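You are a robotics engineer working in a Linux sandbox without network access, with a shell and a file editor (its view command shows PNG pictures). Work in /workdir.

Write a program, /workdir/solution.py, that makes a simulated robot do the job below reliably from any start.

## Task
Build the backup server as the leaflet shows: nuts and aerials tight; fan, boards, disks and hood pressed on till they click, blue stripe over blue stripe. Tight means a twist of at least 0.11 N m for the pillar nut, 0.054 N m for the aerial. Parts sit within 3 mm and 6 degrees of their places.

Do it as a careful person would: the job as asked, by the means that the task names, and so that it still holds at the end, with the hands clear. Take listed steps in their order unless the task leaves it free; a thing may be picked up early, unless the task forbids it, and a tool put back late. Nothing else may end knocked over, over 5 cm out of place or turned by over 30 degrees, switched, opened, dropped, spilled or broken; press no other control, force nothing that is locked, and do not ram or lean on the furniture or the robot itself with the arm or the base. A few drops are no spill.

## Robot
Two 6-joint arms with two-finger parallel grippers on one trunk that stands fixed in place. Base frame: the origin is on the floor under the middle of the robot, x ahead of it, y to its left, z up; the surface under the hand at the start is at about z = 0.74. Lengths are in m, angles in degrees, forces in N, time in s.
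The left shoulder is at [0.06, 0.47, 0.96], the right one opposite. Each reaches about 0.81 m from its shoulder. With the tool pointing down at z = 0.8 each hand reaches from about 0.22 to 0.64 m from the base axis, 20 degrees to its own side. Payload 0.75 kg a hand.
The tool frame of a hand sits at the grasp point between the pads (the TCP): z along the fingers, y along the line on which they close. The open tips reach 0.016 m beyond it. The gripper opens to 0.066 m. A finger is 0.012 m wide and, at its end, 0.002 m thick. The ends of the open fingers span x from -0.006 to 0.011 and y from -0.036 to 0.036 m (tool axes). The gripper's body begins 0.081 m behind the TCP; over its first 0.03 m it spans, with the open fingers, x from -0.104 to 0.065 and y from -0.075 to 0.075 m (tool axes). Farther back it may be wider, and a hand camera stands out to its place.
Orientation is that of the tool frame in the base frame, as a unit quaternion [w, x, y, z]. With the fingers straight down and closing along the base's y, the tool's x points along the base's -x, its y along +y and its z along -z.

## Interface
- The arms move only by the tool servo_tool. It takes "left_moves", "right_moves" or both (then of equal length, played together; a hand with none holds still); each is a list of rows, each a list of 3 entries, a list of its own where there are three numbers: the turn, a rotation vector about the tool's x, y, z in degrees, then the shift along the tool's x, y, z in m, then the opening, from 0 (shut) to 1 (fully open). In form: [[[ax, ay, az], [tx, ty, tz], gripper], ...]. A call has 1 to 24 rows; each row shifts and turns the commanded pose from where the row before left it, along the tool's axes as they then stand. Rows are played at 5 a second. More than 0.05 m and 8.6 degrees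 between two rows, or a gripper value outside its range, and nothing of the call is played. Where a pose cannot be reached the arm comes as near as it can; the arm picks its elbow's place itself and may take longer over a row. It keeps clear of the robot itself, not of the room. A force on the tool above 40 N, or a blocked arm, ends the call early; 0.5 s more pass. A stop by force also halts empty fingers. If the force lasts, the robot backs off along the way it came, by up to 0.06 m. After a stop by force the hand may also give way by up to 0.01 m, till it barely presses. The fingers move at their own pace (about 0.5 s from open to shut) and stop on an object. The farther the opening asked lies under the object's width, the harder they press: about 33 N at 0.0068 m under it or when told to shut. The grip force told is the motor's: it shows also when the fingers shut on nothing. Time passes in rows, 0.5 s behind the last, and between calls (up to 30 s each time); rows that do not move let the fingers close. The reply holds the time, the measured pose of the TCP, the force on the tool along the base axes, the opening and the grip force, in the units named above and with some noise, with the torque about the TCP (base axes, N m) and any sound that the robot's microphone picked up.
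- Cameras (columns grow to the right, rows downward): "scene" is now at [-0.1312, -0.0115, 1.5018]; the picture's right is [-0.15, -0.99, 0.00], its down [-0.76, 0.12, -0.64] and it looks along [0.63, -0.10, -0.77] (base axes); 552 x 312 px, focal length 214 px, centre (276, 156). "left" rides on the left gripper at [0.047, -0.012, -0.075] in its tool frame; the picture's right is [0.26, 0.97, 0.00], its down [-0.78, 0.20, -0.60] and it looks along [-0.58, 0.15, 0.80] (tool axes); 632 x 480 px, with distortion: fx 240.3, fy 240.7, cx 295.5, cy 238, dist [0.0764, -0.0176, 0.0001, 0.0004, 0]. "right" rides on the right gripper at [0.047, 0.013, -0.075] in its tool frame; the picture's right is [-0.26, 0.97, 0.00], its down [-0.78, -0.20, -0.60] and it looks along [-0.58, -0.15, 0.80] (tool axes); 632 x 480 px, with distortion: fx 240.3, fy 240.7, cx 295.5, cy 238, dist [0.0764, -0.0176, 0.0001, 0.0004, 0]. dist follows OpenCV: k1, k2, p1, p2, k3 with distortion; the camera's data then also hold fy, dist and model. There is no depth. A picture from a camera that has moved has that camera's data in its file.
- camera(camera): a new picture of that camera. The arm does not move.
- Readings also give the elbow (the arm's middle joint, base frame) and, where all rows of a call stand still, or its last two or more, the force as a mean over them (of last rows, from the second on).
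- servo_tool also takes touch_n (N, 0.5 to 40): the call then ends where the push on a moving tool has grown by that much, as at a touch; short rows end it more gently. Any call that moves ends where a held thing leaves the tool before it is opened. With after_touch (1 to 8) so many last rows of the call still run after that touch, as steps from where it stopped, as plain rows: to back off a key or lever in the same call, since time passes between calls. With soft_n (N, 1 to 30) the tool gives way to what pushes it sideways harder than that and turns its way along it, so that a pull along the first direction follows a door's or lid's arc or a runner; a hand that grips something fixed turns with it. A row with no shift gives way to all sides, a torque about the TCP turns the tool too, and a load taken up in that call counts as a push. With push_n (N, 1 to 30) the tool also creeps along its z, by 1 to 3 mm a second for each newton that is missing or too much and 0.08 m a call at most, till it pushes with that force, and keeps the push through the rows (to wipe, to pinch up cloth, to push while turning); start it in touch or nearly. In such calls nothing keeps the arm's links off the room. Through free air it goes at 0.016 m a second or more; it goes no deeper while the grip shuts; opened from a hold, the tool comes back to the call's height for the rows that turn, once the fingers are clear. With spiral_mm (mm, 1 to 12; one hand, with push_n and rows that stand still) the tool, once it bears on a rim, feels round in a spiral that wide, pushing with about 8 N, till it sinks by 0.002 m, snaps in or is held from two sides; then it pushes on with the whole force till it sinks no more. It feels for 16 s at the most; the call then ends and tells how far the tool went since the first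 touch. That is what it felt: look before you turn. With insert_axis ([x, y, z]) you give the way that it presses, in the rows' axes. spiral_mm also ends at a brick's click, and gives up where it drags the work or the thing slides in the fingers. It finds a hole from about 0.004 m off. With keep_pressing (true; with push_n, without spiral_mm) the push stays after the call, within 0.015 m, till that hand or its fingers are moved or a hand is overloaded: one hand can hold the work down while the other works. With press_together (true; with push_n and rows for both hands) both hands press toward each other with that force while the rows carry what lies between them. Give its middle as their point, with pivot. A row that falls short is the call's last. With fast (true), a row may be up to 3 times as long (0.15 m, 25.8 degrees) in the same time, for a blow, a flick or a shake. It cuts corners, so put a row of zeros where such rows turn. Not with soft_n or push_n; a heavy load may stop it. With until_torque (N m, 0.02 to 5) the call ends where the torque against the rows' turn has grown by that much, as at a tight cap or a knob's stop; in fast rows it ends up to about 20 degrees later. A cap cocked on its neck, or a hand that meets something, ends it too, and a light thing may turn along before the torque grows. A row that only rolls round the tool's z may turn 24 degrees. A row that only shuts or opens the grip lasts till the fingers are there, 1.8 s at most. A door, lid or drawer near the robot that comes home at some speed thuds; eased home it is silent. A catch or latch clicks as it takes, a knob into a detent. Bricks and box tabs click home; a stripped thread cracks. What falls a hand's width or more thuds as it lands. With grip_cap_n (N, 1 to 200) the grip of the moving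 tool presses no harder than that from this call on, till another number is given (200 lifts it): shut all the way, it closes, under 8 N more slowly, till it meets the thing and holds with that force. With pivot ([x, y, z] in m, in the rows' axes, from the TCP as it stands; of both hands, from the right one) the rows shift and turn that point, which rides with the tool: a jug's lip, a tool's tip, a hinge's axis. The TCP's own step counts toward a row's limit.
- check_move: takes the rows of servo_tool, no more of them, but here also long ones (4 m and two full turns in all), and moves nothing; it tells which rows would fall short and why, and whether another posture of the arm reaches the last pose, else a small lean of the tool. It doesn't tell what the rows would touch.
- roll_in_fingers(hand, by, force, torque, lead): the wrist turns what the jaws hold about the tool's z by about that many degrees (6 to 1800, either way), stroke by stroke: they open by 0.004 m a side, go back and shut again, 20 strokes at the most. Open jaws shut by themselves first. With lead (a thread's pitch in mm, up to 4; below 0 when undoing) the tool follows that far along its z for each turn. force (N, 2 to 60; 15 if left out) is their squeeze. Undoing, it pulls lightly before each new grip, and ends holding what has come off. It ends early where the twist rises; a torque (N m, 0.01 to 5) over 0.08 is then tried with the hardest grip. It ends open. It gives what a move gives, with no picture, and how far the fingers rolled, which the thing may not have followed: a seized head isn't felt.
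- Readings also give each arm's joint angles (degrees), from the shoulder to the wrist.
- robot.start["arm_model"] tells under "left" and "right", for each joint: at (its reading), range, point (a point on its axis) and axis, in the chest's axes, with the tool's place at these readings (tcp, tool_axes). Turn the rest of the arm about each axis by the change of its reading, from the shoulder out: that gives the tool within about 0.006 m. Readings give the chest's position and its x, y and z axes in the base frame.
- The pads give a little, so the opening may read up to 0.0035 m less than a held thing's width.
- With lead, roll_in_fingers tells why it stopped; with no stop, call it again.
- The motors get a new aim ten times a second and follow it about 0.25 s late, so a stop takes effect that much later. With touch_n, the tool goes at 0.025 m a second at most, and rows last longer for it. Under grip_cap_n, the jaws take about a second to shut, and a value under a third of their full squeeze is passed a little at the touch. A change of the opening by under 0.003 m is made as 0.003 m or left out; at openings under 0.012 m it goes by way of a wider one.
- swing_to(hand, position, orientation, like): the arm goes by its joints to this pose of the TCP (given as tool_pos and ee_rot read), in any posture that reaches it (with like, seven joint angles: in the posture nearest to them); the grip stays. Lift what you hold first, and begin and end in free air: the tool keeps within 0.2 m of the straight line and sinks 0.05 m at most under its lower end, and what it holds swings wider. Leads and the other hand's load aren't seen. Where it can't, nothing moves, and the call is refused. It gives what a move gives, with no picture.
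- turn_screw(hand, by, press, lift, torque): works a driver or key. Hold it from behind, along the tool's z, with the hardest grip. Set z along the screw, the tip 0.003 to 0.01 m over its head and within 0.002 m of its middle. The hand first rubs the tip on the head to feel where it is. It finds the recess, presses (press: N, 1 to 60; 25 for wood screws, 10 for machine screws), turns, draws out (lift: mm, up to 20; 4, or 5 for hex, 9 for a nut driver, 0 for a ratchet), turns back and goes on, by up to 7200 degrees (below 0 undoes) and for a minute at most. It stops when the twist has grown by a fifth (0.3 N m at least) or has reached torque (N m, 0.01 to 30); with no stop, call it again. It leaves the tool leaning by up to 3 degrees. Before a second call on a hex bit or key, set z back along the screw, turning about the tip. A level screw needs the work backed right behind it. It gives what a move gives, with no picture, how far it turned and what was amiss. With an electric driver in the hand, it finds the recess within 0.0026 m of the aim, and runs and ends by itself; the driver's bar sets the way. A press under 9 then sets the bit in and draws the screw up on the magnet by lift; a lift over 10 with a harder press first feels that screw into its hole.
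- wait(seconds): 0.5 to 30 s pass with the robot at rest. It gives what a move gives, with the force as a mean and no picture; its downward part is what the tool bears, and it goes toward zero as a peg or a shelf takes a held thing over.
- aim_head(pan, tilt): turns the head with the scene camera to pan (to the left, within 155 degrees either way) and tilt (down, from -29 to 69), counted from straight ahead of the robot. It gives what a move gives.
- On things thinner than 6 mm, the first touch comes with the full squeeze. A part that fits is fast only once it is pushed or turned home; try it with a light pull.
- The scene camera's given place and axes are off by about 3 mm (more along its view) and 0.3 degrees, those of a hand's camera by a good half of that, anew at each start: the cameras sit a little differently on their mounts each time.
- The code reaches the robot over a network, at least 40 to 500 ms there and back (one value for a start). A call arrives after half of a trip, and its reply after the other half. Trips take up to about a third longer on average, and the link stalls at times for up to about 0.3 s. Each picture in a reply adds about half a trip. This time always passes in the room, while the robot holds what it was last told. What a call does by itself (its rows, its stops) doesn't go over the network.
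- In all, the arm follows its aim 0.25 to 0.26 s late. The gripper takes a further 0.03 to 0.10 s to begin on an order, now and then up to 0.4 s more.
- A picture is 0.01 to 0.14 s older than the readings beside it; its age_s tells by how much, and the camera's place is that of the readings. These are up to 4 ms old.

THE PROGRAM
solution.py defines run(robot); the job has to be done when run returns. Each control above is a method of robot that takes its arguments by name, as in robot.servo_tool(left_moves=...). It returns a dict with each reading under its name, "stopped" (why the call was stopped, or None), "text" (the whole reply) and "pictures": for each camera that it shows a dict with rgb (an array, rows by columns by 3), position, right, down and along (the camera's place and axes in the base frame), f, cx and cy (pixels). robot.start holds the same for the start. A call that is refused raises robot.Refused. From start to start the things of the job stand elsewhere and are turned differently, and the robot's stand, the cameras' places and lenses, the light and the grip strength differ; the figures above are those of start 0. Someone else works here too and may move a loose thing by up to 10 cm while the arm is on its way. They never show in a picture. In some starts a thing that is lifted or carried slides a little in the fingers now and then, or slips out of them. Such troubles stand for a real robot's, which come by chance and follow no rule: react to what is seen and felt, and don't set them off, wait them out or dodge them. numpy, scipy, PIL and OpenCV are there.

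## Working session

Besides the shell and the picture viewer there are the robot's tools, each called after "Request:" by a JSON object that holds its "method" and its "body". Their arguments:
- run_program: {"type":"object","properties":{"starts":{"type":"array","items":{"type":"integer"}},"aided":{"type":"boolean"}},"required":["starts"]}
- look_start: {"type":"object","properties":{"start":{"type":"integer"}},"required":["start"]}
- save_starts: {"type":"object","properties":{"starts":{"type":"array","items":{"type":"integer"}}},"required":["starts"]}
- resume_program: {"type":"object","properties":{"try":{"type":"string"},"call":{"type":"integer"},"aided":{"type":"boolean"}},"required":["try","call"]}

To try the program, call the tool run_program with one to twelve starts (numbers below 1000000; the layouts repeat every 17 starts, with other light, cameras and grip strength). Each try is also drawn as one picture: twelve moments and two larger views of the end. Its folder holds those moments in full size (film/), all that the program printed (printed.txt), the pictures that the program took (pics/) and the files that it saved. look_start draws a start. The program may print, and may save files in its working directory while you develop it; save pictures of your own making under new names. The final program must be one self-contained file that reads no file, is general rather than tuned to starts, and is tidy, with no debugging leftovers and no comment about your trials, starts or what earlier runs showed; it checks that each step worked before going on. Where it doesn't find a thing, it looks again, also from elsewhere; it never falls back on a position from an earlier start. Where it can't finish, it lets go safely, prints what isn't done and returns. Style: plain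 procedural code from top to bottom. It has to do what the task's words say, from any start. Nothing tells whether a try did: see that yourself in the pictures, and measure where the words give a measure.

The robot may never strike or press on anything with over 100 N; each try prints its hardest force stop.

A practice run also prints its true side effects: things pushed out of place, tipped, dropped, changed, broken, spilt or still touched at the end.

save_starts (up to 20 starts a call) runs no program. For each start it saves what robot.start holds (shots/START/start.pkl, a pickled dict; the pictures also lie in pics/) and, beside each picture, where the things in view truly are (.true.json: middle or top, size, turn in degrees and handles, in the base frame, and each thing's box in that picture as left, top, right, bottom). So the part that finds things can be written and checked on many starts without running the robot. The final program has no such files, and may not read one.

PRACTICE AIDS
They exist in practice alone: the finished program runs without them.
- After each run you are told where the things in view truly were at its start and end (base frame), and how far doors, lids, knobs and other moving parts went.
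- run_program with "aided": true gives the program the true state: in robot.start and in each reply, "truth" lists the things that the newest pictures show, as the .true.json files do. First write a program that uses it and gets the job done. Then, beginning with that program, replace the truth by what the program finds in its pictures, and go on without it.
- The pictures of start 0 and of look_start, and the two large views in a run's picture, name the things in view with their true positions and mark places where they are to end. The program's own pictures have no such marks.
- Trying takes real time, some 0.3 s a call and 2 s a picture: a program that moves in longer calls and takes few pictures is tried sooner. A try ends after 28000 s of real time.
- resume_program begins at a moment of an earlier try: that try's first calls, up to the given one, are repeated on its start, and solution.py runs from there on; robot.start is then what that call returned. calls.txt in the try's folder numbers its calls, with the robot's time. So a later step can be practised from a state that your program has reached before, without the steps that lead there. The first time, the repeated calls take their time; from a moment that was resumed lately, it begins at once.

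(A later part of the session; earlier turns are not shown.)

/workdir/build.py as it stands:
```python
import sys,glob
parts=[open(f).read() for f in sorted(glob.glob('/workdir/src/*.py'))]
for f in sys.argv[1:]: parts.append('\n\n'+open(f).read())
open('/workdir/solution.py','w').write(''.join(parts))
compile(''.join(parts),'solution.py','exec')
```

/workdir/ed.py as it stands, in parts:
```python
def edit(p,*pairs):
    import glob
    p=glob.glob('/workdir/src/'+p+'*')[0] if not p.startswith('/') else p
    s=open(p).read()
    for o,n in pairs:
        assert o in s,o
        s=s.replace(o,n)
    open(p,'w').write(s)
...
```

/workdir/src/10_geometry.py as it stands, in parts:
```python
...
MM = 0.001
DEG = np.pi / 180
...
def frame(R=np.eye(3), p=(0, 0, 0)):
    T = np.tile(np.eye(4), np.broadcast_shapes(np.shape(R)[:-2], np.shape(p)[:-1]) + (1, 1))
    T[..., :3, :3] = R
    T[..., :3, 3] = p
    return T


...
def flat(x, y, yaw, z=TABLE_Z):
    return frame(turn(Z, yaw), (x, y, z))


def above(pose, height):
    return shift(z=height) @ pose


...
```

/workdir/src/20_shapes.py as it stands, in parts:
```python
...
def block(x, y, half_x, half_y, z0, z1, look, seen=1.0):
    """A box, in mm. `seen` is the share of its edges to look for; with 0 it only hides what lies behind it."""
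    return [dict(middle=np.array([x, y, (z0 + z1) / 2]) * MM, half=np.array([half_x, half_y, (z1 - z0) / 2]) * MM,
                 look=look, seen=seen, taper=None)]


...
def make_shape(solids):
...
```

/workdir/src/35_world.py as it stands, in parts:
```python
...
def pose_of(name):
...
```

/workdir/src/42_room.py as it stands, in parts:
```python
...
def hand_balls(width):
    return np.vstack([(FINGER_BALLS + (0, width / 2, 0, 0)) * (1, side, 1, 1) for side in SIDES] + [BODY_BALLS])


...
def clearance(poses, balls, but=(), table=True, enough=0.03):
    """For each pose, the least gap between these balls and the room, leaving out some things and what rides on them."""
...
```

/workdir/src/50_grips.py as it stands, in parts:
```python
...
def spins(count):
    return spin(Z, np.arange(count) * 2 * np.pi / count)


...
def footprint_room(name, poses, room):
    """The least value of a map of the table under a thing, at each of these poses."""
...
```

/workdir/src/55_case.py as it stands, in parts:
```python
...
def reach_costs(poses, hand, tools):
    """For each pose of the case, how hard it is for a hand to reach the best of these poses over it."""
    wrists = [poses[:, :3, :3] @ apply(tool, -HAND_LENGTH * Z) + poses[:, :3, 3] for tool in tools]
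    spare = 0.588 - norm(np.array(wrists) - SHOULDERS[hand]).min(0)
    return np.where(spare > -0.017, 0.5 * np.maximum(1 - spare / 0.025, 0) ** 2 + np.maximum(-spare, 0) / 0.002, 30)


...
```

```bash
cd /workdir && sed -n 25,75p src/60_handling.py; for x in "47_search.py 33" "47_search.py 248" "50_grips.py 169" "50_grips.py 193" "55_case.py 32"; do set -- $x; sed -n "$(($2-1)),$(($2+1))p" src/$1; echo ---; done; cat ed.py
```

```text
    if not max(0.2 * grip["width"], grip["width"] - 4.5 * MM) < ARMS[hand]["width"] < grip["width"] + 2.5 * MM:
        set_width(hand, max(grip["opening"], ARMS[hand]["width"] + 6 * MM))
        grip["cost"] += 0.3
        SESSION["misses"].append((name, pose_of(name)[:3, 3]))
        lose(name)


def roomy_opening(name, tool, grip):
    """The opening that keeps the fingers farthest from both the thing and its neighbours."""
    if name == "case" or abs(tool[2, 1]) > 0.05:
        return grip["opening"]
    widths = np.minimum(grip["opening"] + np.arange(0, 11, 2) * MM, FULL_WIDTH)
    return max(widths, key=lambda width: min(clearance(above(tool, 2 * MM), hand_balls(width), [name], table=False), (width - grip["width"]) / 2))


def height_to_clear(name, tool, width):
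    """How far the hand must be over its grip to be clear of everything, should it stray sideways."""
    heights = np.arange(15, 91, 3) * MM
    strays = frame(p=heights[:, None, None] * Z + 6 * MM * circle(6))
    clear = clearance(strays @ tool, hand_balls(width), table=False).min(1) > 5 * MM
    return heights[clear.argmax()] if clear.any() else 0.045


def pick(hand, name, stance, grip):
    """Closes the hand on a thing."""
    offset = inverse(pose_of(name)) @ stance
    tool = offset @ grip["pose"]
    opening = roomy_opening(name, pose_of(name) @ tool, grip)
    height = height_to_clear(name, pose_of(name) @ tool, opening)
    park(other(hand))
    set_width(hand, opening)
    travel(hand, raised(hand, reach_for(hand, pose_of(name) @ tool), height + 0.025))
    loosen(root_of(name), creep(0.5, 0.3, root_of(name)))
    look_round(look(hand, name), root_of(name))
    move(hand, [raised(hand, reach_for(hand, pose_of(name) @ tool), height)], 8 * MM)
    look(hand, name)
    goal = reach_for(hand, pose_of(name) @ tool)
    settle(hand, raised(hand, goal, height), 2.5 * MM)
    move(hand, [goal], 6 * MM, free=False)
    miss = jacobian(hand, goal)[:3] @ (ARMS[hand]["joints"] - goal)
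    if norm(miss) > 7 * MM or kind_of(name) in RODS and miss[2] > 3.6 * MM:
        grip["cost"] += 0.5
        raise Trouble("the fingers do not get round the " + name)
    settle(hand, goal, 0.9 * MM if kind_of(name) in RODS else 1.3 * MM)
    close_on(hand, name, grip)
    SESSION["origins"][name] = dict(NODES[name])
    reframe(name, offset)
    attach(name, hand)
    loosen(name, spread_about(grip["pads"], (0.7, 1.5, 0.7), (2, 0.8 if stance[2, 2] > 0.99 else 2, 2)))
    insist(hand, name, inverse(grip["pose"]), spread_about(grip["pads"], (30, 0.15, 30), (0.5, 60, 0.5)))
    ARMS[hand].update(grip=grip, load=WEIGHTS.get(kind_of(name), 0.0))
    if strength < 0.2:
        off = (view["tint"] - aim) / (0.07 + 0.1 * strength, 0.07 + 0.1 * strength, {"table": 0.5, "hood": 0.3, "black": 0.45}.get(look, 0.7))
    else:
---
             for line, nest in zip(outlines, nesting[0]) if nest[3] >= 0 and cv2.contourArea(line) > 40]
    return [(make_shape(block(0, 0, size[0] / 2, size[1] / 2, 0, 22, "black")), flat(x * MM, y * MM, yaw * DEG)) for (x, y), size, yaw in boxes]

---
    spots = CELLS[::4, ::4][room[::4, ::4] > 0.012]
    spots = spots[np.argsort(-np.minimum(footprint_room(name, frame(p=np.c_[spots, 0 * spots[:, 0]])[:, None] @ spins(8), room).max(1), 0.05)
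                             + 0.1 * np.abs(spots[:, 1]))]
---
        spins_freely = (kind_of(name) in RODS) & (poses[:, :, 2, 2] > 0.9)
        wanted = np.isfinite(tolls).reshape(-1, 1, 1) & ([grip["cost"] == 0 or grip["fits"] for grip in grips] | np.isfinite(now).any((0, 1)))
        costs = grip_costs(name, poses.reshape(-1, 4, 4), wanted).reshape(*tolls.shape, *fitting.shape)
---
        now = np.minimum(now, np.minimum(toll + now.min(1, keepdims=True), toll + 1.3))
        total += np.min([now[h, i:i + 2].min() + 2 * np.sin(grips[i]["lean"] * DEG) ** 2 + reach_costs(poses, hand, seats @ grips[i]["pose"])
                         for i in range(0, len(grips), 2) if grips[i]["fits"] for h, hand in enumerate(HANDS)], axis=0)
---
def edit(p,*pairs):
    import glob
    p=glob.glob('/workdir/src/'+p+'*')[0] if not p.startswith('/') else p
    s=open(p).read()
    for o,n in pairs:
        assert o in s,o
        s=s.replace(o,n)
    open(p,'w').write(s)
def cut(p,a,b,new):
    import glob
    p=glob.glob('/workdir/src/'+p+'*')[0] if not p.startswith('/') else p
    s=open(p).read(); i=s.index(a); j=s.index(b,i) if b else len(s)
    open(p,'w').write(s[:i]+new+s[j:])
```

```bash
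cd /workdir && cat > /tmp/e1.py <<'EOF'
from ed import edit
edit('60_',
 ("def height_to_clear(name, tool, width):","def height_to_clear(tool, width):"),
 ("height_to_clear(name, pose_of(name) @ tool, opening)","height_to_clear(pose_of(name) @ tool, opening)"),
 ("    return max(widths, key=lambda width: min(clearance(above(tool, 2 * MM), hand_balls(width), [name], table=False), (width - grip[\"width\"]) / 2))",
  "    return max(widths, key=lambda width: min(clearance(above(tool, 2 * MM), hand_balls(width), [name], table=False),\n                                             (width - grip[\"width\"]) / 2))"))
edit('47_',
 ("""        off = (view["tint"] - aim) / (0.07 + 0.1 * strength, 0.07 + 0.1 * strength, {"table": 0.5, "hood": 0.3, "black": 0.45}.get(look, 0.7))""",
  """        leeway = {"table": 0.5, "hood": 0.3, "black": 0.45}.get(look, 0.7)
        off = (view["tint"] - aim) / (0.07 + 0.1 * strength, 0.07 + 0.1 * strength, leeway)"""),
 ("""    return [(make_shape(block(0, 0, size[0] / 2, size[1] / 2, 0, 22, "black")), flat(x * MM, y * MM, yaw * DEG)) for (x, y), size, yaw in boxes]""",
  """    return [(make_shape(block(0, 0, size[0] / 2, size[1] / 2, 0, 22, "black")), flat(x * MM, y * MM, yaw * DEG))
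            for (x, y), size, yaw in boxes]"""))
edit('50_',
 ("""        wanted = np.isfinite(tolls).reshape(-1, 1, 1) & ([grip["cost"] == 0 or grip["fits"] for grip in grips] | np.isfinite(now).any((0, 1)))""",
  """        useful = [grip["cost"] == 0 or grip["fits"] for grip in grips] | np.isfinite(now).any((0, 1))
        wanted = np.isfinite(tolls).reshape(-1, 1, 1) & useful"""),
 ("""        total += np.min([now[h, i:i + 2].min() + 2 * np.sin(grips[i]["lean"] * DEG) ** 2 + reach_costs(poses, hand, seats @ grips[i]["pose"])
""","""        total += np.min([now[h, i:i + 2].min() + 2 * np.sin(grips[i]["lean"] * DEG) ** 2
                         + reach_costs(poses, hand, seats @ grips[i]["pose"])
"""))
edit('55_',
 ("""    spots = spots[np.argsort(-np.minimum(footprint_room(name, frame(p=np.c_[spots, 0 * spots[:, 0]])[:, None] @ spins(8), room).max(1), 0.05)
                             + 0.1 * np.abs(spots[:, 1]))]""",
  """    free = footprint_room(name, frame(p=np.c_[spots, 0 * spots[:, 0]])[:, None] @ spins(8), room).max(1)
    spots = spots[np.argsort(-np.minimum(free, 0.05) + 0.1 * np.abs(spots[:, 1]))]"""))
EOF
cp -r src /tmp/src_before_tidy; PYTHONPATH=. python3 /tmp/e1.py; sed -n 15,45p src/55_case.py; sed -n 150,200p src/50_grips.py; cat src/80_job.py
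```

```text
def reach_costs(poses, hand, tools):
    """For each pose of the case, how hard it is for a hand to reach the best of these poses over it."""
    wrists = [poses[:, :3, :3] @ apply(tool, -HAND_LENGTH * Z) + poses[:, :3, 3] for tool in tools]
    spare = 0.588 - norm(np.array(wrists) - SHOULDERS[hand]).min(0)
    return np.where(spare > -0.017, 0.5 * np.maximum(1 - spare / 0.025, 0) ** 2 + np.maximum(-spare, 0) / 0.002, 30)


def work_costs(poses, names):
    """For each pose of the case, how hard it is to fit these parts there, going by the arms' reach."""
    total = np.zeros(len(poses))
    for name in names:
        kind = kind_of(name)
        grips, seats = GRIPS[kind], above(in_case(name), HEADROOM.get(kind, 10) * MM) @ seat_turns(name)[::2 if kind in RODS else 1]
        now, toll = picking_costs(name)[1].min(0), HOP_TOLLS.get(kind, 1.2)
        if now.min() > 1.5 and kind in RODS and pose_of(name)[2, 3] < TABLE_Z + 0.01:
            total += 5 * np.maximum(1 - footprint_room("case", poses, distance_from(covered(name, 0))) / 0.06, 0)
        now = np.minimum(now, np.minimum(toll + now.min(1, keepdims=True), toll + 1.3))
        total += np.min([now[h, i:i + 2].min() + 2 * np.sin(grips[i]["lean"] * DEG) ** 2 + reach_costs(poses, hand, seats @ grips[i]["pose"])
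                         for i in range(0, len(grips), 2) if grips[i]["fits"] for h, hand in enumerate(HANDS)], axis=0)
        if kind == "aerial":
            total += np.min([reach_costs(poses, hand, seats[:1] @ grips[0]["pose"]) for hand in HANDS], axis=0)
    return total


def movable_parts():
    """The small parts that lie loose on the table and are not hard to pick up."""
    return [name for name in SEATS if name not in LARGE and NODES[name]["parent"] is None and picking_costs(name)[1].min() < 1.5]


def with_case_at(pose, costs_of, name):
    """What these costs for a part come to once the case stands at this pose."""
    shape = shape_of(name)
    steps = [np.linspace(low, high, 2 + int((high - low) / 0.022)) for low, high in zip(shape["low"], shape["high"])]
    steps[2] = steps[2][:1] if poses[..., 2, 2].min(initial=1) > 0.99 else steps[2]
    least = np.full(poses.shape[:-2], np.inf)
    for point in np.stack(np.meshgrid(*steps), -1).reshape(-1, 3):
        cell = np.clip(np.round((poses[..., :2, :3] @ point + poses[..., :2, 3] - CELLS[0, 0]) / CELL), 0, np.array(room.shape) - 1)
        least = np.minimum(least, room[cell[..., 0].astype(int), cell[..., 1].astype(int)])
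    return least


def too_near_edge(name, poses):
    """How much farther from the table's edge a part should be kept. A nut rolls if it falls."""
    return SESSION["near"] + (0.1 if kind_of(name) == "nut" else 0.06) - poses[..., 0, 3]


def resting_places(name, room):
    """Free places for a part, as poses by spot and by turn, and what each costs."""
    rests = [np.eye(4)] + ([LYING["nut"]] if kind_of(name) == "nut" else [])
    spots = CELLS[::4, ::4][room[::4, ::4] > 0.012]
    spots = spots[np.argsort(-np.minimum(footprint_room(name, frame(p=np.c_[spots, 0 * spots[:, 0]])[:, None] @ spins(8), room).max(1), 0.05)
                             + 0.1 * np.abs(spots[:, 1]))]
    chosen = []
    for spot in spots:
        if all(norm(spot - taken) > 0.02 + 0.1 * abs(spot[1]) for taken in chosen) and len(chosen) < 70:
            chosen.append(spot)
    poses = np.array([shift(*spot, TABLE_Z) @ spins(24) @ rest for spot in chosen for rest in rests])
    gaps = footprint_room(name, poses, room)
    tolls = 1 + 0.5 * np.maximum(1 - gaps / 0.03, 0) ** 2 + 9 * np.maximum(too_near_edge(name, poses), 0)
    return poses, np.where(gaps > 0.008, tolls, np.inf)


def next_hop(name, fitting, room=None):
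    """The first hop of the best way to the seat: the part's stance, the hand, the grip and where to leave it.

    That last is None where this grip serves to fit the part. With `room` given, the part is left within it in any case.
    """
    grips, fitting = GRIPS[kind_of(name)], fitting.min(0)
    starts, now = picking_costs(name)
    direct = togo = fitting + (0 if room is None else np.inf)
    if (now + togo).min() > 1.3 and kind_of(name) not in EDGE_ON:
        poses, tolls = resting_places(name, room_map([name]) if room is None else room)
        tolls += norm(poses[..., :2, 3] - pose_of(name)[:2, 3])
        spins_freely = (kind_of(name) in RODS) & (poses[:, :, 2, 2] > 0.9)
        wanted = np.isfinite(tolls).reshape(-1, 1, 1) & ([grip["cost"] == 0 or grip["fits"] for grip in grips] | np.isfinite(now).any((0, 1)))
        costs = grip_costs(name, poses.reshape(-1, 4, 4), wanted).reshape(*tolls.shape, *fitting.shape)
        togo = fitting
        for _ in range(4):
            onward = np.minimum((costs + togo).min((2, 3)), np.inf if room is None else 9)
            onward = np.where(spins_freely, onward.min(1, keepdims=True), onward)
            via = (costs + (onward + tolls)[..., None, None]).reshape(-1, *fitting.shape)
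            togo = np.minimum(fitting, via.min(0))


# ---------------------------------------------------------------- the job

def step_back():
    """After a step has gone wrong: frees the hands of what is fixed and lifts them clear."""
    for hand in HANDS:
        if held_by(hand) == "case":
            release_case(hand)
        if not held_by(hand) and ARMS[hand]["opening"] == 0:
            set_width(hand, ARMS[hand]["width"] + 0.01)
        if clearance(pose_of(hand), moving_balls(hand), [hand]) < 0.015:
            rise(hand, 0.04)


def build_in(name):
    """Fits one part, trying anew when something goes wrong. True if it is home."""
    names, stuck = list(SEATS)[list(SEATS).index(name):], False
    for attempt in range(10):
        try:
            if attempt:
                step_back()
            find_strays()
            if name in SESSION["fast"]:
                return True
            if attempt and holder_of(name) and kind_of(name) not in EDGE_ON + LARGE:
                ARMS[holder_of(name)]["grip"]["cost"] += 0.3
                set_down(name)
            if stuck:
                bring_case([name] + names, 3)
            elif not in_place(name) and not holder_of(name):
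                if name == "processor" or work_costs(pose_of("case")[None], [name])[0] > 2.5:
                    bring_case(names)
            fit(name)
            return True
        except Exception as trouble:
            print("Setback with the " + name + ":", trouble)
            stuck = isinstance(trouble, OutOfReach) and not stuck
    return False


def lower_and_open(hand):
    """Lets go of a part where it is, as low as it will go."""
    for _ in range(30):
        if clearance(pose_of(hand), moving_balls(hand), [hand]) > 6 * MM:
            glide(hand, raised(hand, ARMS[hand]["joints"], -8 * MM), 2)
    let_go(hand, None)
    rise(hand, 0.05)


def withdraw():
    """Leaves the hands empty and clear of the work."""
    for hand in HANDS:
        for step in (step_back, lambda: held_by(hand) and set_down(held_by(hand)),
                     lambda: held_by(hand) and lower_and_open(hand), lambda: park(hand)):
            try:
                step()
            except Exception as trouble:
                print("Setback in withdrawing:", trouble)


def run(robot):
    wake_arms(robot)
    undone = list(SEATS)
    try:
        first_survey()
        while undone and build_in(undone[0]):
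            del undone[0]
    except Exception as trouble:
        print("Cannot begin:", trouble)
    withdraw()
    print("Not done: " + ", ".join(undone) if undone else "The server is built.")Traceback (most recent call last):
  File "/tmp/e1.py", line 14, in <module>
    edit('50_',
    ~~~~^^^^^^^
     ("""        wanted = np.isfinite(tolls).reshape(-1, 1, 1) & ([grip["cost"] == 0 or grip["fits"] for grip in grips] | np.isfinite(now).any((0, 1)))""",
     ^^^^^^^^^^^^^^^^^^^^^^^^^^^^^^^^^^^^^^^^^^^^^^^^^^^^^^^^^^^^^^^^^^^^^^^^^^^^^^^^^^^^^^^^^^^^^^^^^^^^^^^^^^^^^^^^^^^^^^^^^^^^^^^^^^^^^^^^^^^^^^^^^^^^^^
    ...<4 lines>...
                             + reach_costs(poses, hand, seats @ grips[i]["pose"])
                             ^^^^^^^^^^^^^^^^^^^^^^^^^^^^^^^^^^^^^^^^^^^^^^^^^^^^
    """))
    ^^^^^
  File "/workdir/ed.py", line 6, in edit
    assert o in s,o
           ^^^^^^
AssertionError:         total += np.min([now[h, i:i + 2].min() + 2 * np.sin(grips[i]["lean"] * DEG) ** 2 + reach_costs(poses, hand, seats @ grips[i]["pose"])
```

```bash
cd /workdir && cat > /tmp/e2.py <<'EOF'
from ed import edit
edit('50_',
 ("""        wanted = np.isfinite(tolls).reshape(-1, 1, 1) & ([grip["cost"] == 0 or grip["fits"] for grip in grips] | np.isfinite(now).any((0, 1)))""",
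  """        useful = [grip["cost"] == 0 or grip["fits"] for grip in grips] | np.isfinite(now).any((0, 1))
        wanted = np.isfinite(tolls).reshape(-1, 1, 1) & useful"""),
 ("""    spots = spots[np.argsort(-np.minimum(footprint_room(name, frame(p=np.c_[spots, 0 * spots[:, 0]])[:, None] @ spins(8), room).max(1), 0.05)
                             + 0.1 * np.abs(spots[:, 1]))]""",
  """    free = footprint_room(name, frame(p=np.c_[spots, 0 * spots[:, 0]])[:, None] @ spins(8), room).max(1)
    spots = spots[np.argsort(-np.minimum(free, 0.05) + 0.1 * np.abs(spots[:, 1]))]"""))
edit('55_',
 ("""        total += np.min([now[h, i:i + 2].min() + 2 * np.sin(grips[i]["lean"] * DEG) ** 2 + reach_costs(poses, hand, seats @ grips[i]["pose"])
""","""        total += np.min([now[h, i:i + 2].min() + 2 * np.sin(grips[i]["lean"] * DEG) ** 2
                         + reach_costs(poses, hand, seats @ grips[i]["pose"])
"""))
edit('10_',("import numpy as np\nimport cv2\n",'''"""Builds the backup server with both arms, part by part in the leaflet's order.

The program keeps a model of the hands, the cameras and the parts, and corrects it with each picture and each touch.
It draws the case within reach, takes each part by a grip that suits its seat (setting it down between grips if need be),
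lines it up by sight, presses or screws it home, and checks that it is home before it goes on. `run` is at the end.
"""
import numpy as np
import cv2
'''))
EOF
PYTHONPATH=. python3 /tmp/e2.py; diff -r /tmp/src_before_tidy src; python3 build.py; awk 'length>140' solution.py | wc -l; wc -l solution.py; cp solution.py clean_v2.py; grep -n "open(\|imwrite\|truth" solution.py | head
```

```text
diff -r /tmp/src_before_tidy/10_geometry.py src/10_geometry.py
0a1,6
> """Builds the backup server with both arms, part by part in the leaflet's order.
> 
> The program keeps a model of the hands, the cameras and the parts, and corrects it with each picture and each touch.
> It draws the case within reach, takes each part by a grip that suits its seat (setting it down between grips if need be),
> lines it up by sight, presses or screws it home, and checks that it is home before it goes on. `run` is at the end.
> """
diff -r /tmp/src_before_tidy/47_search.py src/47_search.py
33c33,34
<         off = (view["tint"] - aim) / (0.07 + 0.1 * strength, 0.07 + 0.1 * strength, {"table": 0.5, "hood": 0.3, "black": 0.45}.get(look, 0.7))
---
>         leeway = {"table": 0.5, "hood": 0.3, "black": 0.45}.get(look, 0.7)
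>         off = (view["tint"] - aim) / (0.07 + 0.1 * strength, 0.07 + 0.1 * strength, leeway)
248c249,250
<     return [(make_shape(block(0, 0, size[0] / 2, size[1] / 2, 0, 22, "black")), flat(x * MM, y * MM, yaw * DEG)) for (x, y), size, yaw in boxes]
---
>     return [(make_shape(block(0, 0, size[0] / 2, size[1] / 2, 0, 22, "black")), flat(x * MM, y * MM, yaw * DEG))
>             for (x, y), size, yaw in boxes]
diff -r /tmp/src_before_tidy/50_grips.py src/50_grips.py
169,170c169,170
<     spots = spots[np.argsort(-np.minimum(footprint_room(name, frame(p=np.c_[spots, 0 * spots[:, 0]])[:, None] @ spins(8), room).max(1), 0.05)
<                              + 0.1 * np.abs(spots[:, 1]))]
---
>     free = footprint_room(name, frame(p=np.c_[spots, 0 * spots[:, 0]])[:, None] @ spins(8), room).max(1)
>     spots = spots[np.argsort(-np.minimum(free, 0.05) + 0.1 * np.abs(spots[:, 1]))]
193c193,194
<         wanted = np.isfinite(tolls).reshape(-1, 1, 1) & ([grip["cost"] == 0 or grip["fits"] for grip in grips] | np.isfinite(now).any((0, 1)))
---
>         useful = [grip["cost"] == 0 or grip["fits"] for grip in grips] | np.isfinite(now).any((0, 1))
>         wanted = np.isfinite(tolls).reshape(-1, 1, 1) & useful
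diff -r /tmp/src_before_tidy/55_case.py src/55_case.py
32c32,33
<         total += np.min([now[h, i:i + 2].min() + 2 * np.sin(grips[i]["lean"] * DEG) ** 2 + reach_costs(poses, hand, seats @ grips[i]["pose"])
---
>         total += np.min([now[h, i:i + 2].min() + 2 * np.sin(grips[i]["lean"] * DEG) ** 2
>                          + reach_costs(poses, hand, seats @ grips[i]["pose"])
diff -r /tmp/src_before_tidy/60_handling.py src/60_handling.py
37c37,38
<     return max(widths, key=lambda width: min(clearance(above(tool, 2 * MM), hand_balls(width), [name], table=False), (width - grip["width"]) / 2))
---
>     return max(widths, key=lambda width: min(clearance(above(tool, 2 * MM), hand_balls(width), [name], table=False),
>                                              (width - grip["width"]) / 2))
40c41
< def height_to_clear(name, tool, width):
---
> def height_to_clear(tool, width):
53c54
<     height = height_to_clear(name, pose_of(name) @ tool, opening)
---
>     height = height_to_clear(pose_of(name) @ tool, opening)
0
2769 solution.py
613:    """Finds a shape near `pose` (camera frame), with `doubt` the covariance of the twist that takes it to the truth."""
2739:def lower_and_open(hand):
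2752:                     lambda: held_by(hand) and lower_and_open(hand), lambda: park(hand)):
```

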